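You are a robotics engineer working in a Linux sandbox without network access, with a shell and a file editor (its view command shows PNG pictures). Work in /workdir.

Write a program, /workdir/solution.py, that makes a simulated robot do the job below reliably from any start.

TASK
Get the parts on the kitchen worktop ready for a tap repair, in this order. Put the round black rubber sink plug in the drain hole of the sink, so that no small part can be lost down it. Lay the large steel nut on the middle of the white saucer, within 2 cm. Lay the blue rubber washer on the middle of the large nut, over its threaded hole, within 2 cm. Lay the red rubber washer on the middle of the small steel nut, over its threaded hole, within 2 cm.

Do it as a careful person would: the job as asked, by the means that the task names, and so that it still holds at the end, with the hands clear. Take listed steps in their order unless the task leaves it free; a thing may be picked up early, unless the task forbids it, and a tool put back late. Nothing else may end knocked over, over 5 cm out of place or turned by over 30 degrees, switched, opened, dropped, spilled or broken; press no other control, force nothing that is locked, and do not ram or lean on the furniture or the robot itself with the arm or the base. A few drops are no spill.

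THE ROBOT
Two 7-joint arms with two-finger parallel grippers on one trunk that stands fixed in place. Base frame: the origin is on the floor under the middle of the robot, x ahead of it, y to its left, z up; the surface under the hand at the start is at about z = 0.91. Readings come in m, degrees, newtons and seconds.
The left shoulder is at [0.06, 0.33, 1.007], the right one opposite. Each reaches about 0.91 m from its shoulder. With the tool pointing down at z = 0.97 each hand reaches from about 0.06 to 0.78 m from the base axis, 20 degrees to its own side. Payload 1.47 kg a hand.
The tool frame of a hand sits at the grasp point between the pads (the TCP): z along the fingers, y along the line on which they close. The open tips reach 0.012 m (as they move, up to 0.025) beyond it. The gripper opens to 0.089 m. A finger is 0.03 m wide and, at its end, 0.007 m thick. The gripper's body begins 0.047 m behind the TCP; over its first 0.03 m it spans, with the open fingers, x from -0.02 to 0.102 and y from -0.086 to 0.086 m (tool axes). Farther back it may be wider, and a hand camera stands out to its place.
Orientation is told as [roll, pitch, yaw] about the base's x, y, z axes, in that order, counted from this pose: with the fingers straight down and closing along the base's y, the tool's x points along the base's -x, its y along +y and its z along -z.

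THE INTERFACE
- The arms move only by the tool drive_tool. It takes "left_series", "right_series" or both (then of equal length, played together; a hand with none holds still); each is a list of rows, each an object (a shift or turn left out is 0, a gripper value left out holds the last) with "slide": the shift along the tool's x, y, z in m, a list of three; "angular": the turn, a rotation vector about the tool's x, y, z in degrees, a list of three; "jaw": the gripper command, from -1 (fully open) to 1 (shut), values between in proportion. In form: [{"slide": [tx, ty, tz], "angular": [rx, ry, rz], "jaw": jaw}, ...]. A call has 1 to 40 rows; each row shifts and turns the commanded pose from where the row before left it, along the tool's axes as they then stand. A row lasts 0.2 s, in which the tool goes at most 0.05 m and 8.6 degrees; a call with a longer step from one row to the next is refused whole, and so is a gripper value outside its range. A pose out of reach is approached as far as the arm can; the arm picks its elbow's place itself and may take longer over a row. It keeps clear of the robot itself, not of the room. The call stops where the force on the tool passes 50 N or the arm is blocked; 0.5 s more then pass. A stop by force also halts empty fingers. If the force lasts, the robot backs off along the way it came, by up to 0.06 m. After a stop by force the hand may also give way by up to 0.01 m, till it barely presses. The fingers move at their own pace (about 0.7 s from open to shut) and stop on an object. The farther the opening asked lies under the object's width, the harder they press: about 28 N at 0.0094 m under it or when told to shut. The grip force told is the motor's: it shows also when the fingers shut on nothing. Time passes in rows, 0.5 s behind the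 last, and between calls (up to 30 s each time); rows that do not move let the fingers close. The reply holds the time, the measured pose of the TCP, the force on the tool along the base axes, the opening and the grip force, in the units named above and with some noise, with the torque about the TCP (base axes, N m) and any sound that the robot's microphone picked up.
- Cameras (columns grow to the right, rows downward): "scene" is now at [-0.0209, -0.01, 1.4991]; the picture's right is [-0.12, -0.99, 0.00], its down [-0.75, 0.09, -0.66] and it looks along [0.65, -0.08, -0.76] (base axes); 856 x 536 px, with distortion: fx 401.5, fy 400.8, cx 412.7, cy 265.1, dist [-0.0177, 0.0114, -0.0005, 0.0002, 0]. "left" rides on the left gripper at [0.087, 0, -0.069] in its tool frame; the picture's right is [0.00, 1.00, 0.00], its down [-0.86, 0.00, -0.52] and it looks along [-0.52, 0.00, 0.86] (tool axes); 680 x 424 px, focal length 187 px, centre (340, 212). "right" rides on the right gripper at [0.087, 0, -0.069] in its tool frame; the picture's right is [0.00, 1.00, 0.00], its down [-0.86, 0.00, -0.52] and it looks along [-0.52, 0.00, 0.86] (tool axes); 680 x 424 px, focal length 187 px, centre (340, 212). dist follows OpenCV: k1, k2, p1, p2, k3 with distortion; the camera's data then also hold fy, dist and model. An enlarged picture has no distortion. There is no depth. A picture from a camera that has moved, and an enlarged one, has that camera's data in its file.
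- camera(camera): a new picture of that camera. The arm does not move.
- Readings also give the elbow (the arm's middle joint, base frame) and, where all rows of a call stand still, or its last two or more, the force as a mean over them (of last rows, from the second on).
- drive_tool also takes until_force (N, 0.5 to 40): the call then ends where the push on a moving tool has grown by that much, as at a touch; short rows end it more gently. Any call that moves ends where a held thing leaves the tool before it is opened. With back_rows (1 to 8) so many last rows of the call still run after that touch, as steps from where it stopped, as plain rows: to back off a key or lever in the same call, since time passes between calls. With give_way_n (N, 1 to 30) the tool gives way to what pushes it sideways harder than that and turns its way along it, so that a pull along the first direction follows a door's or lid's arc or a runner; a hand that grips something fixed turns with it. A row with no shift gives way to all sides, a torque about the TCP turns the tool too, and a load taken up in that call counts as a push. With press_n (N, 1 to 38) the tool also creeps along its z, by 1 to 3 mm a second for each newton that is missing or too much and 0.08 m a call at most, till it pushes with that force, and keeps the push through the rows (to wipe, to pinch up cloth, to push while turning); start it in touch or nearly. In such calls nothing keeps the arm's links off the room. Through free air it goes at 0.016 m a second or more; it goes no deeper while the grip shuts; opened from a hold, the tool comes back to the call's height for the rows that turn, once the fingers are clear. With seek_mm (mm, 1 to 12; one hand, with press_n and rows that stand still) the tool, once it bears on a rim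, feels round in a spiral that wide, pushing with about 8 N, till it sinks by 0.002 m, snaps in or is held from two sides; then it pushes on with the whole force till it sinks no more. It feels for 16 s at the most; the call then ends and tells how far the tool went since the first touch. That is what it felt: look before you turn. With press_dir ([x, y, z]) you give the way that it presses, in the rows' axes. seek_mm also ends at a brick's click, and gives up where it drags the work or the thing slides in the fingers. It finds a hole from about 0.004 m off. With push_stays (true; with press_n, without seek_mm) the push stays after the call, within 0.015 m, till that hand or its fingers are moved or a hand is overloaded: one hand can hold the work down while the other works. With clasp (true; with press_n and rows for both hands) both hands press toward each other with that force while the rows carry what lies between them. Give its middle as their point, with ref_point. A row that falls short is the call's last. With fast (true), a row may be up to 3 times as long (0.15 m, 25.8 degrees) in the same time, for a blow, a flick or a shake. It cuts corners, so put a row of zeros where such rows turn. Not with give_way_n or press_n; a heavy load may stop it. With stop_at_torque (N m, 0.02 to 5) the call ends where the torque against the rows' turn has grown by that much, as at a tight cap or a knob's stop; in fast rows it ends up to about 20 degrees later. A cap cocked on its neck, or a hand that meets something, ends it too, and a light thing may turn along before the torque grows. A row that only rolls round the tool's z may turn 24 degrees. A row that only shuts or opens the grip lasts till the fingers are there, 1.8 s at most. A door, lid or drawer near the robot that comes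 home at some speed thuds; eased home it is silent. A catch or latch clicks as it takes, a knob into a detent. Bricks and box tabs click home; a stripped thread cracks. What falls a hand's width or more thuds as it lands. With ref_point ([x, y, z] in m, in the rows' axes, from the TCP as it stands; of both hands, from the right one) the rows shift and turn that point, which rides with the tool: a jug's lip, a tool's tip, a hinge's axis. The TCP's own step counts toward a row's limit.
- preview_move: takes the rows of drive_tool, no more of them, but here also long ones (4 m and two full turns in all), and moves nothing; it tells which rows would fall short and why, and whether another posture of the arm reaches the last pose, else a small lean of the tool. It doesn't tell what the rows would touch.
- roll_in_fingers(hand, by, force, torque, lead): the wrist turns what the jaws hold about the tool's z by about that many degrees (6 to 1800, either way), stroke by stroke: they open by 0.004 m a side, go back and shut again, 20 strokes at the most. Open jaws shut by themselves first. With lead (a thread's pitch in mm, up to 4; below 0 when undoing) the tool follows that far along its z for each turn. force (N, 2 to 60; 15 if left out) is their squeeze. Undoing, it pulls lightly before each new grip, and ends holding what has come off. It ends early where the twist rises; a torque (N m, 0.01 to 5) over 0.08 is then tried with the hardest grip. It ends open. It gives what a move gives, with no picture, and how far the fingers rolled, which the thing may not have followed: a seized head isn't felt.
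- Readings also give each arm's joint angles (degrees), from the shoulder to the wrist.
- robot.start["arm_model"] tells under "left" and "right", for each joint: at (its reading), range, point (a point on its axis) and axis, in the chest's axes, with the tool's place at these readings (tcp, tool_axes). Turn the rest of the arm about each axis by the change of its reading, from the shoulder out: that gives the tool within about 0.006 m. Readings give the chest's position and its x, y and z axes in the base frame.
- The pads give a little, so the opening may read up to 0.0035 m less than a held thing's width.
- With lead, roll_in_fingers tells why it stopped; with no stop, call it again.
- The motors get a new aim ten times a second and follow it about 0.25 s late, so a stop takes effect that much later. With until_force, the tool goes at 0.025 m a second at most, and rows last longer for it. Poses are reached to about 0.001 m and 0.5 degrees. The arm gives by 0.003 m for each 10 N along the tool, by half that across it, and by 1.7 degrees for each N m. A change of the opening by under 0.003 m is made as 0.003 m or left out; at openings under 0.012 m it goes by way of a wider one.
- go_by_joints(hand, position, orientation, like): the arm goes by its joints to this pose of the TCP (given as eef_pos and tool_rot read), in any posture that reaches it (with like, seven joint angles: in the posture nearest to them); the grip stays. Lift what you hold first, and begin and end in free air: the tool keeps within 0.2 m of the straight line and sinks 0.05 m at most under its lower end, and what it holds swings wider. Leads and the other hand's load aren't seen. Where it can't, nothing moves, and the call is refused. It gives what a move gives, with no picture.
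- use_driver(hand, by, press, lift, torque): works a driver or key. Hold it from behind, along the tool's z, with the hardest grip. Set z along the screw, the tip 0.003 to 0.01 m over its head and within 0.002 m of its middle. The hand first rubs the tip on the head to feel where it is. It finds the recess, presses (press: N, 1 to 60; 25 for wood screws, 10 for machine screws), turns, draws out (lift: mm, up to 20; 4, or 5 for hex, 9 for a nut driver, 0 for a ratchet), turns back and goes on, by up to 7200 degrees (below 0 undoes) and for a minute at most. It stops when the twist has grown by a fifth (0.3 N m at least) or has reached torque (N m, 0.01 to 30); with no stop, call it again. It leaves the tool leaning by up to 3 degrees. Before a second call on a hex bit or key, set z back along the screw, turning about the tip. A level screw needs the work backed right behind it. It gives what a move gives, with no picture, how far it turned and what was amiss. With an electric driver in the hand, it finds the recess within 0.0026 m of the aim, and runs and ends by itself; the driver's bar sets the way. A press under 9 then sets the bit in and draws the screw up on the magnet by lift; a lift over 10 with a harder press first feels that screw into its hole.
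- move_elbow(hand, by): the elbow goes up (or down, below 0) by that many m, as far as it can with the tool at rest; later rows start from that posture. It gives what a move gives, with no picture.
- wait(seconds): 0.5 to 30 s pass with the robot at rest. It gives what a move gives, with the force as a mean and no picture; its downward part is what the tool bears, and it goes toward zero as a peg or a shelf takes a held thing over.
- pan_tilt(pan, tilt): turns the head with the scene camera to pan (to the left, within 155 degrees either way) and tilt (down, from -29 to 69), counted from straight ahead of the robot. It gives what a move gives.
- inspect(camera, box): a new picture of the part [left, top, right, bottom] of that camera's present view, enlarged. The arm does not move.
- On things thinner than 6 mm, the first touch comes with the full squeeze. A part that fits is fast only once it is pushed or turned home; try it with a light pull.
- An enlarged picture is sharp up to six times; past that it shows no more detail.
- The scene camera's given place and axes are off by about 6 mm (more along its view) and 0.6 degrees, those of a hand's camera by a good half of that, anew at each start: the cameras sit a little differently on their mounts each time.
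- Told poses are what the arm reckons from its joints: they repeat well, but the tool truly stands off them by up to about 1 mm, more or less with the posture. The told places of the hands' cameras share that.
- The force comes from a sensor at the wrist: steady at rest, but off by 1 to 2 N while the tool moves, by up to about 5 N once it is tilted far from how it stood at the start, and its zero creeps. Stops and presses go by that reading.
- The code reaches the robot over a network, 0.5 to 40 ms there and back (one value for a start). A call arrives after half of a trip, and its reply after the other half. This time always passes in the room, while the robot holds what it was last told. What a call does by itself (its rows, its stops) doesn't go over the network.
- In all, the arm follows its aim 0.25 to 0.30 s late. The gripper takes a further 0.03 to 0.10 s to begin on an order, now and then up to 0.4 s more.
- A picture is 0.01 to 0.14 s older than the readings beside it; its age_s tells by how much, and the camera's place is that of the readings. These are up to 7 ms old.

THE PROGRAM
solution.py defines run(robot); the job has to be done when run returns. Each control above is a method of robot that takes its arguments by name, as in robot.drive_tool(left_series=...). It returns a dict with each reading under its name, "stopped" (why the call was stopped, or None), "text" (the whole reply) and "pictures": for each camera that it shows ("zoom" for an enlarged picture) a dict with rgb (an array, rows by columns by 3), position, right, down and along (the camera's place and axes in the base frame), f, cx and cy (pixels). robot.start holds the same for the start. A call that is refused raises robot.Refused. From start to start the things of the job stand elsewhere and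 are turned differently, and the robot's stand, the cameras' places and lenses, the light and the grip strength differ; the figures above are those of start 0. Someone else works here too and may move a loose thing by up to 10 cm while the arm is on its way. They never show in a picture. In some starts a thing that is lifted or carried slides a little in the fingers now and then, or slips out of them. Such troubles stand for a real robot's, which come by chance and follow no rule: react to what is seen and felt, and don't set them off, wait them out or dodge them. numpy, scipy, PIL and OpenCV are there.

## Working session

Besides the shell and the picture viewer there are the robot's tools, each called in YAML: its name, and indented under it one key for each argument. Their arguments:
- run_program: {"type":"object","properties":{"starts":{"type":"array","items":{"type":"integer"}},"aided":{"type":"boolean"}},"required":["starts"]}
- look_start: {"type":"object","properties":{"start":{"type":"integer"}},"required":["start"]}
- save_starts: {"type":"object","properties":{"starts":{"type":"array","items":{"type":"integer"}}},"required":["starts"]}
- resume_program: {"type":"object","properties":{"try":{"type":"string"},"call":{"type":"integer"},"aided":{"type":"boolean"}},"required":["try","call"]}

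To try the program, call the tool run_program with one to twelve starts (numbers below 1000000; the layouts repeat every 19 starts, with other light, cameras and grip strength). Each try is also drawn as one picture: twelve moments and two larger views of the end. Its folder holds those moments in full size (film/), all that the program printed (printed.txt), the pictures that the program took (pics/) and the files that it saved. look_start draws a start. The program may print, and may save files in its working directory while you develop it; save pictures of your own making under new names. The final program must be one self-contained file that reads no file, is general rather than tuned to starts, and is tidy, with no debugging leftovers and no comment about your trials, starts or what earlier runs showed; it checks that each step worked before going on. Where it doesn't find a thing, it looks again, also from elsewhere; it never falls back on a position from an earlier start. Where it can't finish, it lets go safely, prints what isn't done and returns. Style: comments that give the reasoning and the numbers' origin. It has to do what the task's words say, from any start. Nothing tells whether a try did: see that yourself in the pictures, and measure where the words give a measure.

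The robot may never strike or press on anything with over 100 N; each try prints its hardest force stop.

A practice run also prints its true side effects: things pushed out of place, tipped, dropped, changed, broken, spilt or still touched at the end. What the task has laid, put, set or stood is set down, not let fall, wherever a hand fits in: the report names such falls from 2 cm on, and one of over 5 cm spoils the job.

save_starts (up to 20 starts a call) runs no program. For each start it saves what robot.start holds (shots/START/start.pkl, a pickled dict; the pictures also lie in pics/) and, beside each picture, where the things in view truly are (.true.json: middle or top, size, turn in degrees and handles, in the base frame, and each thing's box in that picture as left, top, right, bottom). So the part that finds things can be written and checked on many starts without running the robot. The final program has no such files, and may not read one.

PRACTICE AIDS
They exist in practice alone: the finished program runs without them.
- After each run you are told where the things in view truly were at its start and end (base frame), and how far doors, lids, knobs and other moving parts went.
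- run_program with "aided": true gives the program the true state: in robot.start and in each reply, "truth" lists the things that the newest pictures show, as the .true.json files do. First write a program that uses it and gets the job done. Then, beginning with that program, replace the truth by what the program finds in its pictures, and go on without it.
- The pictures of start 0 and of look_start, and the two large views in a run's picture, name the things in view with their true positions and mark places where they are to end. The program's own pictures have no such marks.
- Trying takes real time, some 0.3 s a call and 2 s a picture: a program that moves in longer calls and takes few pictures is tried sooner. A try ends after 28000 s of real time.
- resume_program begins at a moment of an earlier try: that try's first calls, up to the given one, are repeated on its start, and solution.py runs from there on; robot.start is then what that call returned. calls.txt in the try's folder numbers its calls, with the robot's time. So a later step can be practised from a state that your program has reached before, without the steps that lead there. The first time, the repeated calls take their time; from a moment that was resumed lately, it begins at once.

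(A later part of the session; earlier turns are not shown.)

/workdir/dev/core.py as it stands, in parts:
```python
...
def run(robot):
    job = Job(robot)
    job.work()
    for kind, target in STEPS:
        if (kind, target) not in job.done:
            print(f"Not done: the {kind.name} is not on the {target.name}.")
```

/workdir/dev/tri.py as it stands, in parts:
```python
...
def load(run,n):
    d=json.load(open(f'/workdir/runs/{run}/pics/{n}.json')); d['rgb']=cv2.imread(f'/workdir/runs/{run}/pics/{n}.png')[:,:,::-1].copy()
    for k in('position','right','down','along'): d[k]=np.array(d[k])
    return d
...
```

```bash
cd /workdir
cat > dev/calls.py <<'EOF'
import pickle,sys,glob,numpy as np
np.set_printoptions(suppress=True,linewidth=200)
d=glob.glob(f'/workdir/runs/{sys.argv[1]}*')[0]
L=pickle.load(open(d+'/log.pkl','rb'))['log']
a,b=(int(sys.argv[2]),int(sys.argv[3])) if len(sys.argv)>2 else (0,len(L))
for i,(n,ar,r) in list(enumerate(L))[a:b+1]:
    h='left' if 'left_series' in ar or ar.get('hand')=='left' else 'right'
    T=[(t['centre'],t['tilt']) for t in r.get('truth') or [] if len(sys.argv)>4 and sys.argv[4] in t['name'] and 'tilt' in t]
    if n in('drive_tool','move_elbow'):
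        rows=ar.get(h+'_series',[])
        print(i,'%.0f'%r['t'],h[0],len(rows),('jaw' if rows and 'jaw' in rows[0] else ar.get('until_force','')),np.round(r[h+'_eef_pos'],4),np.round(r[h+'_tool_rot']),*(['q',np.round(r[h+'_joint angles']).astype(int)] if len(sys.argv)<5 else []),'w',r[h+'_width'],'G',r[h+'_grip_force'],'F',np.round(r[h+'_force'],1),(r['stopped'] or '').split(':')[-1][:45].split(';')[0],*T)
    else: print(i,n,ar.get('camera',''),*T)
EOF
cat runs/014_start196/verb.txt; python3 dev/calls.py 014_start196 9 44 plug
```

```text
  #3 r [-0.305 -0.865  1.02 ] [0. 0. 0.] m 0.041
  #7 l [-0.305  0.095  1.1  ] [0. 0. 0.] m 0.039
  #9 l [-0.071 -0.237  1.034] [340.  20.   0.] m 0.063
  #15 l [ 0.012 -0.257  0.986] [173. -24.   1.] m 0.021
  #26 l [0.002 0.002 0.841] [ 42. -24.   0.] m 0.036
  #36 l [-0.097 -0.001  0.845] [ 10. -28.   1.] m 0.036
  #44 l [-0.089  0.015  0.846] [ 14. -23.  -0.] m 0.040
  #52 l [-0.089  0.014  0.846] [ 12. -22.   0.] m 0.040
  #60 l [-0.09   0.017  0.846] [ 20. -21.   0.] m 0.040
  #68 l [-0.089  0.014  0.846] [ 11. -22.   1.] m 0.040
  #78 l [-0.245  0.175  1.02 ] [0. 0. 0.] m 0.040
9 30 l 1 jaw [0.4556 0.1081 1.0354] [  0.  20. 160.] w 0.0275 G 0.0 F [ 0.   0.  -0.1]  ([0.562, 0.084, 0.925], 0) ([0.829, -0.078, 1.075], 90)
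10 inspect left ([0.562, 0.084, 0.925], 0) ([0.829, -0.078, 1.075], 90)
11 inspect left ([0.562, 0.084, 0.925], 0) ([0.829, -0.078, 1.075], 90)
12 34 l 8  [0.4604 0.1054 1.0256] [ -1.   6. 104.] w 0.0275 G 0.1 F [-0.3 -0.2  0.2]  ([0.562, 0.084, 0.925], 0) ([0.829, -0.078, 1.075], 90)
13 36 l 10  [0.4801 0.1102 0.9979] [ -3. -15.  28.] w 0.0275 G 0.0 F [ 0.2 -0.3  0.1]  ([0.562, 0.084, 0.925], 0) ([0.829, -0.078, 1.075], 90)
14 38 l 5  [0.5371 0.0882 0.9857] [ -1. -24.  -6.] w 0.0275 G 0.0 F [-0.2  0.1  0.1]  ([0.562, 0.084, 0.925], 0) ([0.829, -0.078, 1.075], 90)
15 inspect left ([0.562, 0.084, 0.925], 0) ([0.829, -0.078, 1.075], 90)
16 39 l 1 10 [0.5372 0.0884 0.9861] [ -1. -24.  -6.] w 0.0275 G 0.0 F [-0.2  0.1  0.2]  ([0.562, 0.084, 0.925], 0) ([0.829, -0.078, 1.075], 90)
17 inspect left ([0.562, 0.084, 0.925], 0) ([0.829, -0.078, 1.075], 90)
18 41 l 4 10 [0.5524 0.0852 0.9542] [ -2. -24.  -6.] w 0.0275 G 0.2 F [ 0.  -0.2 -0.4]  ([0.562, 0.084, 0.925], 0) ([0.829, -0.078, 1.075], 90)
19 42 l 6 2.5 [0.5521 0.0853 0.9485] [ -2. -24.  -6.] w 0.0275 G 0.0 F [-0.2 -0.1  0.6]  the force on the tool changed by as much as  ([0.562, 0.084, 0.925], 0) ([0.829, -0.078, 1.075], 90)
20 44 l 1 jaw [0.5521 0.0856 0.9488] [ -2. -24.  -6.] w 0.0148 G 22.4 F [-0.1  0.9  0.9]  ([0.562, 0.083, 0.925], 0) ([0.829, -0.078, 1.075], 90)
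21 44 l 1 10 [0.5524 0.0852 0.9537] [ -2. -24.  -6.] w 0.0148 G 22.6 F [-0.3 -0.2 -0.4]  ([0.562, 0.082, 0.93], 0) ([0.829, -0.078, 1.075], 90)
22 46 l 4 10 [0.5371 0.0882 0.9862] [ -1. -24.  -6.] w 0.0148 G 22.3 F [ 0.3 -0.5 -0.7]  ([0.547, 0.085, 0.962], 0) ([0.829, -0.078, 1.075], 90)
23 50 l 9  [0.4373 0.2058 0.9847] [  2. -23.  39.] w 0.0148 G 22.3 F [-0.2 -0.3 -0.1]  ([0.445, 0.212, 0.961], 3)
24 52 l 11  [0.4512 0.3573 0.9205] [  2.  -2. 110.] w 0.0148 G 22.4 F [-0.4 -0.2  0. ]  ([0.451, 0.358, 0.895], 23)
25 56 l 15  [0.5272 0.3475 0.8415] [   0.  -25. -138.] w 0.0148 G 23.2 F [ 0.  -0.3  0.1]  ([0.519, 0.341, 0.814], 1)
26 inspect left ([0.519, 0.341, 0.814], 1)
27 inspect left ([0.519, 0.341, 0.814], 1)
28 58 l 3 10 [0.5387 0.3563 0.8249] [  -0.  -24. -138.] w 0.0148 G 21.9 F [-0.2 -0.1 -0.1]  ([0.53, 0.35, 0.79], 0)
29 59 l 2 10 [0.5351 0.3533 0.8145] [  -0.  -24. -138.] w 0.0148 G 21.9 F [-0.2 -0.2  0.7]  the force on the tool changed by as much as  ([0.527, 0.347, 0.78], 0)
30 60 l 2  [0.5384 0.3566 0.8247] [  -0.  -24. -138.] w 0.0148 G 22.0 F [-0.6 -0.2 -0.3]  ([0.53, 0.35, 0.79], 0)
31 66 l 14 10 [0.4766 0.3123 0.9171] [  -1.  -28. -118.] w 0.0148 G 21.1 F [-0.1 -0.3 -0.3]  ([0.469, 0.302, 0.883], 4)
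32 67 l 5  [0.4234 0.2583 0.9844] [   1.  -31. -104.] w 0.0056 G 0.1 F [-0.4 -0.2 -0.1]  the held thing left the tool ([0.406, 0.343, 0.791], 32)
33 inspect scene ([0.402, 0.34, 0.797], 45)
34 69 l 1 jaw [0.4233 0.2583 0.9844] [   1.  -31. -104.] w 0.0275 G 0.0 F [ 0.1 -0.2  0. ]  ([0.419, 0.356, 0.78], 0)
35 72 l 11  [0.4285 0.3442 0.8451] [  -1.  -28. -170.] w 0.0275 G 0.1 F [-0.1 -0.4  0.1]  ([0.419, 0.356, 0.78], 0)
36 inspect left ([0.419, 0.356, 0.78], 0)
37 74 l 3 10 [0.4452 0.3606 0.8449] [  -1.  -28. -170.] w 0.0275 G 0.0 F [-0.1 -0.5  0.2]  ([0.419, 0.356, 0.78], 0)
38 inspect left ([0.419, 0.356, 0.78], 0)
39 76 l 4 10 [0.4283 0.3571 0.813 ] [  -1.  -28. -170.] w 0.0275 G 0.0 F [ 0.  -0.4  0.4]  ([0.419, 0.356, 0.78], 0)
40 78 l 6 2.5 [0.4287 0.3574 0.8032] [  -1.  -28. -170.] w 0.0275 G 0.1 F [-0.2 -0.1  1.1]  the force on the tool changed by as much as  ([0.419, 0.356, 0.78], 0)
41 78 l 2 10 [0.4282 0.3574 0.8135] [  -1.  -28. -170.] w 0.0275 G 0.1 F [0.  0.1 0.5]  ([0.419, 0.356, 0.78], 0)
42 80 l 4 10 [0.4447 0.3603 0.8457] [  -1.  -28. -170.] w 0.0275 G 0.2 F [-0.2 -0.1  0.1]  ([0.419, 0.356, 0.78], 0)
43 82 l 1  [0.4362 0.3607 0.846 ] [  -0.  -23. -166.] w 0.0275 G 0.1 F [ 0.1 -0.3  0.5]  ([0.419, 0.356, 0.78], 0)
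44 inspect left ([0.419, 0.356, 0.78], 0)
```

```bash
cd /workdir && python3 - <<'EOF'
import pickle,subprocess
for s,nm in ((190,'hose'),(194,'trap'),(198,'hose')):
    L=pickle.load(open(f'runs/014_start{s}/log.pkl','rb'))['log']
    for i,(n,a,r) in enumerate(L):
        if r.get('stopped') and 'as much as' not in r['stopped']:
            print('==',s,i,r['stopped']); print(subprocess.run(f'python3 dev/calls.py 014_start{s} {i-5} {i+1} {nm}',shell=True,capture_output=True,text=True).stdout)
EOF
```

```text
== 190 106 stopped in row 3 (right hand): the held thing left the tool; the commanded pose is now the measured one
101 inspect right ([0.335, -0.585, 0.911], 0)
102 135 r 4 10 [ 0.3349 -0.585   0.9403] [ -0.   0. 135.] w 0.0368 G 0.1 F [ 0.1 -0.1 -0.1]  ([0.335, -0.585, 0.911], 0)
103 137 r 4 2.5 [ 0.3351 -0.5848  0.9343] [ -0.   0. 135.] w 0.0368 G 0.0 F [ 0.4 -0.1  0.5]  the force on the tool changed by as much as  ([0.335, -0.585, 0.911], 0)
104 138 r 1 jaw [ 0.3351 -0.5849  0.9351] [ -0.   0. 135.] w 0.0232 G 8.4 F [0.3 0.1 1.9]  ([0.335, -0.585, 0.912], 0)
105 138 r 1 10 [ 0.3348 -0.5848  0.94  ] [  0.   0. 135.] w 0.0232 G 8.5 F [-0.2  0.1 -0.1]  ([0.335, -0.585, 0.917], 0)
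106 140 r 4 10 [ 0.3352 -0.5851  0.9599] [  0.   0. 135.] w 0.0188 G 0.0 F [ 0.2 -0.1 -0.1]  the held thing left the tool ([0.335, -0.586, 0.911], 0)
107 inspect scene ([0.335, -0.586, 0.911], 0)

== 194 70 stopped in row 3 (left hand): the held thing left the tool; the commanded pose is now the measured one
65 104 l 4 10 [0.526  0.0995 0.9394] [  0.  -0. 150.] w 0.0477 G 0.2 F [-0.4  0.3 -0.1]  ([0.526, 0.099, 0.911], 0)
66 106 l 4 2.5 [0.5258 0.0993 0.9336] [  0.  -0. 150.] w 0.0477 G 0.0 F [-0.1  0.   0.3]  the force on the tool changed by as much as  ([0.526, 0.099, 0.911], 0)
67 107 l 1 jaw [0.5262 0.099  0.9348] [  0.   0. 150.] w 0.0344 G 9.5 F [-0.7  0.3  2.7]  ([0.526, 0.099, 0.912], 1)
68 108 l 1 10 [0.5258 0.0995 0.9396] [  0.  -0. 150.] w 0.0344 G 9.3 F [-0.6  0.2 -0.3]  ([0.526, 0.1, 0.916], 1)
69 110 l 4 10 [0.5259 0.0996 0.9758] [  0.  -0. 150.] w 0.0344 G 9.3 F [-0.5  0.3 -0.2]  ([0.526, 0.1, 0.953], 1)
70 111 l 8  [0.519  0.0311 0.9806] [ -0.  -0. 146.] w 0.0304 G 0.0 F [-0.9 -0.3 -0.2]  the held thing left the tool ([0.522, 0.065, 0.912], 0)
71 inspect scene ([0.522, 0.065, 0.911], 0)

== 198 115 stopped in row 4 (right hand): the held thing left the tool; the commanded pose is now the measured one
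110 133 r 4 10 [ 0.2846 -0.577   0.94  ] [  0.  -0. 135.] w 0.0369 G 0.0 F [-0.1  0.2 -0.1]  ([0.285, -0.577, 0.911], 0)
111 135 r 4 2.5 [ 0.2849 -0.5773  0.9347] [  0.  -0. 135.] w 0.0369 G 0.0 F [-0.3  0.2  0.1]  the force on the tool changed by as much as  ([0.285, -0.577, 0.911], 0)
112 136 r 1 jaw [ 0.2851 -0.5775  0.9356] [  0.  -0. 135.] w 0.0232 G 9.8 F [ 0.2 -0.2  1.7]  ([0.285, -0.577, 0.912], 0)
113 137 r 1 10 [ 0.2845 -0.5767  0.9394] [  0.  -0. 135.] w 0.0232 G 9.7 F [ 0.1  0.  -0.3]  ([0.284, -0.576, 0.916], 0)
114 139 r 4 10 [ 0.2847 -0.5774  0.9759] [  0.  -0. 135.] w 0.0232 G 10.3 F [ 0.  -0.2 -0.1]  ([0.284, -0.577, 0.952], 0)
115 140 r 10  [ 0.297  -0.5023  0.9784] [  0.   0. 143.] w 0.0195 G 0.0 F [-0.2  0.1  0.1]  the held thing left the tool ([0.289, -0.55, 0.911], 0)
116 inspect scene ([0.289, -0.55, 0.911], 0)
```

```bash
cd /workdir && ls && wc -l src/*.py dev/*.py
```

```text
dev
pics
runs
shots
solution.py
src
start0
    37 src/00_head.py
   110 src/10_room.py
   265 src/20_arm.py
   157 src/30_hand.py
   114 src/40_things.py
   111 src/50_vision.py
   406 src/60_job.py
    14 dev/aid.py
     7 dev/build.py
    12 dev/calls.py
     5 dev/caps.py
    32 dev/carve.py
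  1200 dev/core.py
    17 dev/kin.py
    81 dev/lib0.py
    20 dev/log.py
    91 dev/mock.py
    11 dev/mont.py
    34 dev/ortho.py
    19 dev/showocc.py
    18 dev/stress.py
    23 dev/t_drag.py
    18 dev/t_wash.py
    12 dev/tab.py
    15 dev/tab2.py
     7 dev/tile.py
    29 dev/tri.py
     6 dev/verb.py
    23 dev/x.py
  2894 total
```

```bash
cd /workdir && cat src/00_head.py src/10_room.py src/20_arm.py
```

```text
"""Get the parts on the kitchen worktop ready for a tap repair.

The sink plug goes in the drain, the large nut on the saucer, the blue washer on the large nut and
the red washer on the small nut, in this order.

The head camera finds the sink, which places a model of the fitted kitchen. Every move is planned
against that model. A loose thing is looked for with the head and the hand cameras, and looked at
again from just above it before the fingers go down, since someone may have moved it. Heights are
felt, not trusted. A step counts as done only when a picture shows the thing in its place.

Lengths are in metres and angles in radians. A pose is [x, y, z, heading, tilt, roll] of the
TCP. The hand's camera is on the side that the heading points to, a positive tilt swings the
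fingertips that way, and a positive roll swings them to the left of it.
"""
from collections import namedtuple
from dataclasses import dataclass

import cv2
import numpy as np
from scipy import ndimage
from scipy.spatial.distance import cdist
from scipy.spatial.transform import Rotation

HANDS = ("left", "right")
UP = np.array([0.0, 0.0, 1.0])
DEG = np.pi / 180
RANDOM = np.random.default_rng(0)


class Setback(Exception):
    """A step did not work; the message says why."""


class NoWay(Setback):
    """No way to the goal was found, and nothing has moved."""


# --------------------------------------------------------------------------------------------------
# The kitchen. Sizes were triangulated from pictures; x and y count from the middle of the drain,
# z from the floor. The robot stands square to the worktop, so only the drain's place is unknown.
# --------------------------------------------------------------------------------------------------

WORKTOP_Z, SHEET_Z, BASIN_Z, DRAIN_Z = 0.910, 0.912, 0.772, 0.767
FRONT_EDGE, BACK_WALL = -0.295, 0.31
SHEET = (-0.21, 0.25, -0.505, 0.22)             # the sink's steel sheet: x from, to, y from, to
BASIN = (-0.165, 0.165, -0.177, 0.18)

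FIXTURE_BOXES = (                               # lowest corner, highest corner
    ((BACK_WALL, -3, 0), (3, 3, 3)),
    ((-3, 0.285, 0), (3, 3, 3)),                # left wall
    ((-0.85, 0.225, 0.6), (-0.42, 3, 1.45)),    # towels on it
    ((-0.34, -3, 0), (3, -1.31, 3)),            # tall cupboard with its handles
    ((-0.09, -3, 1.38), (3, 3, 3)),             # wall cupboards with their handles
    ((-0.34, -3, 0), (-0.29, 3, 0.87)),         # handles under the worktop
    ((0.296, -0.468, 1.03), (3, -0.378, 1.12)),  # socket
    ((-0.017, 0.226, 0), (0.131, 3, 0.942)),    # sponge
)
FIXTURE_RODS = (                                # radius, corners of the middle line
    (0.023, (0.124, -0.319, 0.9), (0.124, -0.319, 1.062)),                          # tap
    (0.013, (0.135, -0.319, 1.062), (0.03, -0.319, 1.072)),                         # lever
    (0.014, (0.115, -0.3, 1.016), (0.024, -0.098, 1.051), (0.024, -0.1, 1.035)),    # spout
    (0.014, (0.106, -0.277, 1.02), (0.106, -0.277, 0.955), (0.091, -0.248, 0.955),  # cloth on it
     (0.091, -0.248, 1.025), (0.077, -0.219, 1.03), (0.077, -0.219, 0.955),
     (0.062, -0.19, 0.955), (0.062, -0.19, 1.035)),
    (0.02, (0.28, -0.423, 1.075), (0.3, -0.423, 1.075)),                            # mains plug
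    (0.007, (0.27, -0.423, 1.075), (0.245, -0.423, 1.066), (0.228, -0.424, 1.035),  # its cord
     (0.238, -0.43, 0.975), (0.255, -0.47, 0.925), (0.245, -0.56, 0.915), (0.165, -0.895, 0.915)),
    (0.088, (0.135, -0.98, 0.9), (0.135, -0.98, 1.09)),                             # kettle
    (0.03, (0.159, -1.094, 0.95), (0.159, -1.094, 1.14)),                           # its handle
    (0.02, (0.055, -1.052, 0.948), (0.1, -1.01, 0.948)),                            # its switch
    (0.036, (0.19, 0.255, 0.9), (0.19, 0.255, 1.15)),                               # two bottles
    (0.03, (0.273, 0.229, 0.9), (0.273, 0.229, 1.12)),
)


def inset(xy, rectangle):
    """How far points lie inside a rectangle (negative outside)."""
    x0, x1, y0, y1 = rectangle
    x, y = xy[..., 0], xy[..., 1]
    return np.minimum(np.minimum(x - x0, x1 - x), np.minimum(y - y0, y1 - y))


def from_box(points, low, high):
    beyond = np.maximum(low - points, points - high)
    return np.linalg.norm(np.maximum(beyond, 0), axis=-1) + np.minimum(beyond.max(-1), 0)


def from_line(points, a, b):
    along = np.subtract(b, a)
    share = np.clip((points - a) @ along / (along @ along), 0, 1)
    return np.linalg.norm(points - a - share[..., None] * along, axis=-1)


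class Field:
    """A distance function tabulated on a grid, so that whole paths are quickly checked."""

    def __init__(self, distance, low, high, cell):
        self.low, self.cell = np.array(low), cell
        axes = [np.arange(a, b + cell, cell) for a, b in zip(low, high)]
        grid = np.stack(np.meshgrid(*axes, indexing="ij"), -1)
        self.table = distance(grid.reshape(-1, 3)).reshape(grid.shape[:3]).astype(np.float32)

    def __call__(self, points):
        index = np.moveaxis((points - self.low) / self.cell, -1, 0)
        return ndimage.map_coordinates(self.table, index, order=1, mode="nearest")


class Kitchen:
    """Distances from points in the base frame to the furniture."""

    def __init__(self, drain_xy):
        self.origin = np.array([*drain_xy, 0.0])
        self.field = Field(self.tabulate, (-0.9, -1.4, 0.72), (0.34, 0.32, 1.5), 0.0125)

    @staticmethod
    def tabulate(points):
        distance = np.min([from_box(points, *box) for box in FIXTURE_BOXES], axis=0)
        for radius, *corners in FIXTURE_RODS:
            for a, b in zip(corners, corners[1:]):
                distance = np.minimum(distance, from_line(points, a, b) - radius)
        return distance

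    def from_fixtures(self, points):
        return self.field(points - self.origin)

    def from_counter(self, points):
        """Distance to the worktop and to the walls and floor of the basin."""
        local = points - self.origin
        aside = np.maximum(inset(local, BASIN), FRONT_EDGE - local[..., 0])
        above = local[..., 2] - SHEET_Z
        rim = np.where((aside > 0) & (above > 0), np.hypot(aside, above), np.maximum(aside, above))
        return np.minimum(rim, local[..., 2] - DRAIN_Z)

    def surface(self, xy):
        """Height of what a loose thing at xy stands on."""
        local = xy[:2] - self.origin[:2]
        if inset(local, BASIN) > 0:
            return DRAIN_Z if np.hypot(*local) < 0.03 else BASIN_Z
        return SHEET_Z if inset(local, SHEET) > 0 else WORKTOP_Z

    def in_sight(self, eyes, point):
        """For each eye, whether no furniture lies between it and the point."""
        share = np.linspace(0.02, 1, 60)[:, None]
        rays = point + 0.005 * UP + share * (eyes[..., None, :] - point)
        return np.minimum(self.from_fixtures(rays) - 0.008, self.from_counter(rays)).min(-1) > 0


# --------------------------------------------------------------------------------------------------
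# The robot's body, as balls. Shapes were measured from its outline in pictures.
# --------------------------------------------------------------------------------------------------

FULL_OPENING = 0.089
FINGER_WIDTH, FINGER_TIP = 0.03, 0.007
CAMERA_IN_TOOL = np.array([0.087, 0.0, -0.069])
CAMERA_SQUINT = 31 * DEG                        # by which the hand's camera looks at the fingers
HEAD_AND_MAST = (0.09, (-0.102, 0, 0.7), (-0.102, 0, 1.45), (-0.03, 0, 1.5))

LINK_RODS = (                                   # left arm: joint (from 0) that carries it, radius, line
    (1, 0.058, (0, -0.06, 0), (0, -0.06, 0.1), (0, 0, 0.11), (0, 0, 0.24)),
    (2, 0.052, (0, 0, -0.05), (0.052, -0.015, 0), (0.052, 0.07, 0)),
    (3, 0.05, (0, 0.07, 0), (-0.078, 0.05, 0.09), (-0.078, 0, 0.12), (-0.078, 0, 0.2)),
    (4, 0.04, (0, 0, -0.15), (0, 0.055, -0.07), (0, 0.055, 0)),
    (5, 0.04, (0, 0.03, 0), (0, -0.015, 0), (-0.076, 0, 0), (-0.076, 0, 0.08)),
)
HAND_RODS = (                                   # in the tool's axes: radius, line
    (0.042, (0, 0, -0.17), (0, 0, -0.13)),                                  # flange
    (0.035, (0, -0.02, -0.105), (0, 0.02, -0.105)),                         # body
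    (0.026, (0, -0.029, -0.07), (0, 0.029, -0.07)),
    (0.014, (0, -0.05, -0.145), (0, 0.05, -0.145)),                         # connectors
    (0.02, (-0.04, 0, -0.082), (-0.04, 0, -0.102)),                         # box on the back
    (0.011, (0.04, 0, -0.112), (0.078, 0, -0.085)),                         # camera bracket
    (0.021, (0.088, 0, -0.072), (0.088, 0, -0.073)),                        # camera
)


def tip_length(opening):
    """How far the fingertips stand out beyond the TCP, felt on the worktop at these openings."""
    return np.interp(opening, (0, 0.008, 0.027, 0.036, 0.045, 0.058, 0.071, 0.089),
                     (0.0243, 0.0251, 0.025, 0.0245, 0.0234, 0.0214, 0.0186, 0.0123))


def balls_along(radius, *corners):
    """Rows of [x, y, z, radius] that lie close enough together to fill a bent rod."""
    centres = [corners[0]]
    for a, b in zip(corners, corners[1:]):
        count = int(np.linalg.norm(np.subtract(b, a)) / max(radius, 0.014)) + 1
        centres.extend(np.linspace(a, b, count + 1)[1:])
    return np.column_stack([centres, np.full(len(centres), radius)])


def finger_balls(opening):
    """A finger thickens from its tip up to the knee of its linkage."""
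    tip, balls = tip_length(opening), []
    for side in (-1, 1):
        for radius, x, (y0, z0), (y1, z1) in ((0.008, -0.008, (0.002, 0.008), (0.011, 0.035)),
                                              (0.008, 0.008, (0.002, 0.008), (0.011, 0.035)),
                                              (0.016, 0.0, (0.01, 0.048), (0.03, 0.072))):
            balls.append(balls_along(radius, (x, side * (opening / 2 + y0), tip - z0),
                                     (x, side * (opening / 2 + y1), tip - z1)))
    return np.vstack(balls)


def tool_axes(poses):
    """The tool's x, y and z axes, as columns."""
    (ch, ct, cr), (sh, st, sr) = (np.moveaxis(f(poses[..., 3:]), -1, 0) for f in (np.cos, np.sin))
    ahead = np.stack([ch, sh, 0 * ch], -1)
    left = np.stack([-sh * cr, ch * cr, sr], -1)
    up = np.stack([sh * sr, -ch * sr, cr], -1)
    ct, st = ct[..., None], st[..., None]
    return np.stack([ct * ahead + st * up, -left, st * ahead - ct * up], -1)


def shifted(poses, shift):
    poses = np.array(poses, float)
    poses[..., :3] += shift
    return poses


def between(start, end):
    """The step from pose to pose, with the heading turning the shorter way."""
    step = end - start
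    step[..., 3] = (step[..., 3] + np.pi) % (2 * np.pi) - np.pi
    return step


def stride(step):
    """Size of a step between poses: a radian of turn moves the wrist by about 0.2 m."""
    return np.linalg.norm(step * (1, 1, 1, 0.2, 0.2, 0.2), axis=-1)


class Arm:
    """Kinematics of one arm, for many postures at once."""

    def __init__(self, model, chest, side):
        # Turn the given joints back, from the wrist inward, to get the arm at zero readings.
        points = np.vstack([model["point"], model["tcp"]]) + chest
        axes = np.vstack([model["axis"], model["tool_axes"]]).astype(float)
        axes /= np.linalg.norm(axes, axis=1, keepdims=True)
        for joint in range(6, -1, -1):
            undo = Rotation.from_rotvec(-axes[joint] * model["at"][joint] * DEG)
            points[joint + 1:] = undo.apply(points[joint + 1:] - points[joint]) + points[joint]
            axes[joint + 1:] = undo.apply(axes[joint + 1:])
        self.points, self.axes, self.tool = points, axes[:7], axes[7:].T
        self.shoulder, self.side = points[1], side
        self.skew = np.cross(np.eye(3), self.axes[:, None])
        self.limits = np.array(model["range"]) * DEG
        self.limits[3, 0] = 28 * DEG            # the elbow is straight at 23 degrees
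        self.limits[5] = (-88 * DEG, 135 * DEG)  # folded further, the hand meets the forearm
        self.links = [(joint, balls_along(*rod) * (1, side, 1, 1)) for joint, *rod in LINK_RODS]
        self.hand = np.vstack([balls_along(*rod) for rod in HAND_RODS])

    def frames(self, joints):
        """Origins and axes of the seven links and of the tool, for rows of joint angles."""
        angle = joints[..., None, None]
        turns = np.eye(3) + np.sin(angle) * self.skew + (1 - np.cos(angle)) * (self.skew @ self.skew)
        origins, axes = [np.tile(self.points[0], (len(joints), 1))], [turns[:, 0]]
        for joint in range(1, 8):
            origins.append(origins[-1] + axes[-1] @ (self.points[joint] - self.points[joint - 1]))
            axes.append(axes[-1] @ (turns[:, joint] if joint < 7 else self.tool))
        return np.stack(origins, 1), np.stack(axes, 1)

    def follow(self, joints, paths):
        """Postures along paths (count, steps, 6), and how far the tool stays behind each pose.

        drive_tool takes the least joint motion that follows its rows, and so does this.
        """
        joints = np.broadcast_to(joints, (len(paths), 7))
        postures, misses = [], []
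        for poses in paths.swapaxes(0, 1):
            for _ in range(2):
                origins, axes = self.frames(joints)
                hinges = (axes[:, :7] @ self.axes[..., None])[..., 0]
                jacobian = np.concatenate([np.cross(hinges, origins[:, 7:] - origins[:, :7]),
                                           0.3 * hinges], 2)
                twist = np.cross(axes[:, 7], tool_axes(poses), axis=1).sum(2) / 2
                error = np.hstack([poses[:, :3] - origins[:, 7], 0.3 * twist])
                damped = jacobian.swapaxes(1, 2) @ jacobian + 1e-4 * np.eye(6)
                change = (jacobian @ np.linalg.solve(damped, error[..., None]))[..., 0]
                joints = joints + np.clip(change, -0.3, 0.3)
            postures.append(joints)
            misses.append(np.linalg.norm(error, axis=1))
        return np.stack(postures, 1), np.stack(misses, 1)

    def balls(self, joints, fingers):
        """Centres (postures, balls, 3), radii, and the part each ball is of: 0 arm, 1 hand, 2 finger."""
        origins, axes = self.frames(joints)
        groups = self.links + [(7, self.hand), (7, fingers)]
        centres = [origins[:, None, i] + balls[:, :3] @ axes[:, i].swapaxes(1, 2) for i, balls in groups]
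        parts = np.repeat([0] * len(self.links) + [1, 2], [len(balls) for _, balls in groups])
        return np.concatenate(centres, 1), np.concatenate([balls[:, 3] for _, balls in groups]), parts


# --------------------------------------------------------------------------------------------------
# Planning
# --------------------------------------------------------------------------------------------------

LEAST_ROOM = 0.008      # covers the error of the kitchen's model and of its place
TIGHT_ROOM = 0.002      # has to do for a grasp that cannot be had with more; the hand feels its way
AMPLE_ROOM = 0.035      # more than this is not worth a detour
ARM_MARGIN = 0.01       # extra for the links, whose touch the wrist's sensor would not feel
SELF_MARGIN = 0.03      # extra toward the robot's own body, where it stops short by itself
TRAVEL_HEIGHT = 0.026   # extra under travelling fingers: so high is the tallest loose thing


def subdivide(corners, step):
    """Poses along straight legs between corners (count, corners, 6), at most a step apart."""
    legs = [corners[:, :1]]
    for a, b in zip(corners.swapaxes(0, 1), corners.swapaxes(0, 1)[1:]):
        share = np.linspace(0, 1, int(stride(b - a).max() / step) + 2)[1:, None]
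        legs.append(a[:, None] + share * (b - a)[:, None])
    return np.concatenate(legs, 1)


class Planner:
    """Finds ways for one arm from where it stands."""

    def __init__(self, kitchen, arm, joints, pose, fingers, other_arm=()):
        self.kitchen, self.arm, self.joints, self.pose, self.fingers = kitchen, arm, joints, pose, fingers
        body = np.array([*balls_along(*HEAD_AND_MAST), *other_arm])
        self.from_body = Field(lambda points: (cdist(points, body[:, :3]) - body[:, 3]).min(1),
                               (-0.4, -1, 0.7), (0.95, 1.2, 1.6), 0.04)

    def room(self, postures, misses, travelling=True):
        """Least clearance in each posture; being out of reach or near a joint's end counts too."""
        joints = postures.reshape(-1, 7)
        centres, radii, parts = self.arm.balls(joints, self.fingers)
        counter = self.kitchen.from_counter(centres) - radii
        # The counter's height is well known, so a little more than the travel height is ample.
        counter[:, parts == 2] = 3 * (counter[:, parts == 2] - TRAVEL_HEIGHT) if travelling else np.inf
        furniture = np.minimum(self.kitchen.from_fixtures(centres) - radii, counter)
        distance = np.minimum(furniture - ARM_MARGIN * (parts == 0),
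                              self.from_body(centres) - radii - SELF_MARGIN)
        own_shoulder = np.linalg.norm(centres[:, parts > 0] - self.arm.shoulder, axis=2).min(1) - 0.14
        slack = np.minimum(joints - self.arm.limits[:, 0], self.arm.limits[:, 1] - joints).min(1)
        # Twisted past a right angle, the upper arm tends to roll over into a posture with little range.
        twist = 0.012 + 0.04 * np.maximum(100 * DEG - np.abs(joints[:, 2]), 0)
        room = np.min([distance.min(1), own_shoulder, 0.1 * slack, twist,
                       AMPLE_ROOM * (1.5 - misses.ravel() / 0.004)], axis=0)
        return np.minimum(room, AMPLE_ROOM).reshape(misses.shape)

    def unwound(self, poses):
        """The poses with headings that keep the last joint nearest to the middle of its range."""
        def bearing(pose):
            return np.arctan2(pose[..., 1] - self.arm.shoulder[1], pose[..., 0] - self.arm.shoulder[0])
        middle = self.pose[3] - self.arm.side * self.joints[6] + bearing(poses) - bearing(self.pose)
        poses = np.array(poses)
        poses[..., 3] += 2 * np.pi * np.round((middle - poses[..., 3]) / (2 * np.pi))
        return poses

    def rate(self, options):
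        """Least room of each option (count, poses, 6): a pose to travel to and the approach from it."""
        options = self.unwound(options)
        way = np.linspace(self.pose, options[:, 0], 16, axis=1)
        postures, misses = self.arm.follow(self.joints, np.concatenate([way, options], 1))
        postures, misses = postures[:, 16:], misses[:, 16:]
        return np.minimum(self.room(postures[:, :1], misses[:, :1])[:, 0],
                          self.room(postures, misses, travelling=False).min(1))

    def judge(self, corners, step, low):
        """Cost of ways through these corners, their poses, and the room at each pose."""
        paths = subdivide(corners, step)
        room = self.room(*self.arm.follow(self.joints, paths))
        steps = stride(np.diff(paths, axis=1))
        height = np.maximum(paths[:, 1:, 2] - max(self.pose[2], corners[0, -1, 2]), 0)
        pinch = (1 - room[:, 1:] / AMPLE_ROOM) ** 2
        # A way may start or end in a tighter place than is allowed, provided that it gets no tighter.
        least = np.minimum(room[:, 0], np.maximum(room[:, -1], TIGHT_ROOM)) - 0.001
        breach = np.maximum(np.minimum(LEAST_ROOM, least) - room.min(1), 0)
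        cost = (steps * (1 + 12 * pinch + 30 * low * height)).sum(1) + 300 * breach
        return cost, breach, paths, room

    def route(self, goal, way_in, low):
        """Corners of a clear way to the goal, or None. With low, it keeps near the worktop.

        Corners are drawn at random round a first guess, and drawn again round the best of them.
        The guesses are the straight line and, out of a tight place, the way that led into it.
        """
        goal = self.unwound(goal)
        direct = np.array([[self.pose, goal]])
        _, breach, _, room = self.judge(direct, 0.01, low)
        if breach[0] == 0 and room.min() > min(room[0, 0], room[0, -1], 0.025) - 0.002:
            return direct[0]
        guesses = [(np.linspace(self.pose, goal, 4), 1.0), (np.linspace(self.pose, goal, 5), 1.5)]
        if way_in is not None:
            back = self.unwound(way_in[-2::-1][:3])
            guesses.insert(1, (np.vstack([self.pose, back, (back[-1] + goal) / 2, goal]), 0.4))
        for mean, spread in guesses:
            scatter = np.zeros_like(mean)
            scatter[1:-1] = spread * np.array([0.08, 0.08, 0.05, 0.5, 0.25, 0.08])
            best = mean[None]
            for _ in range(10):
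                # Each corner is drawn with a spread of its own, so that a good one may stay put.
                draws = RANDOM.normal(mean, scatter * RANDOM.uniform(0, 1.6, (60, len(mean), 1)))
                corners = np.concatenate([best, draws])
                best = corners[np.argsort(self.judge(corners, 0.03, low)[0])[:8]]
                mean, scatter = best.mean(0), 0.5 * scatter + 0.5 * best.std(0)
            cost, breach, _, _ = self.judge(best, 0.008, low)
            if breach[cost.argmin()] == 0:
                return best[cost.argmin()]
        return None

    def legs(self, corners):
        """The end and the least room of each leg; none turns by so much that its way is in doubt."""
        _, _, (path,), (room,) = self.judge(corners[None], 0.008, False)
        first = 0
        for index in range(1, len(path)):
            at_corner = np.isclose(path[index], corners[1:]).all(1).any()
            if at_corner or abs(path[index, 3] - path[first, 3]) > 150 * DEG:
                yield path[index], room[first:index + 1].min()
                first = index
```

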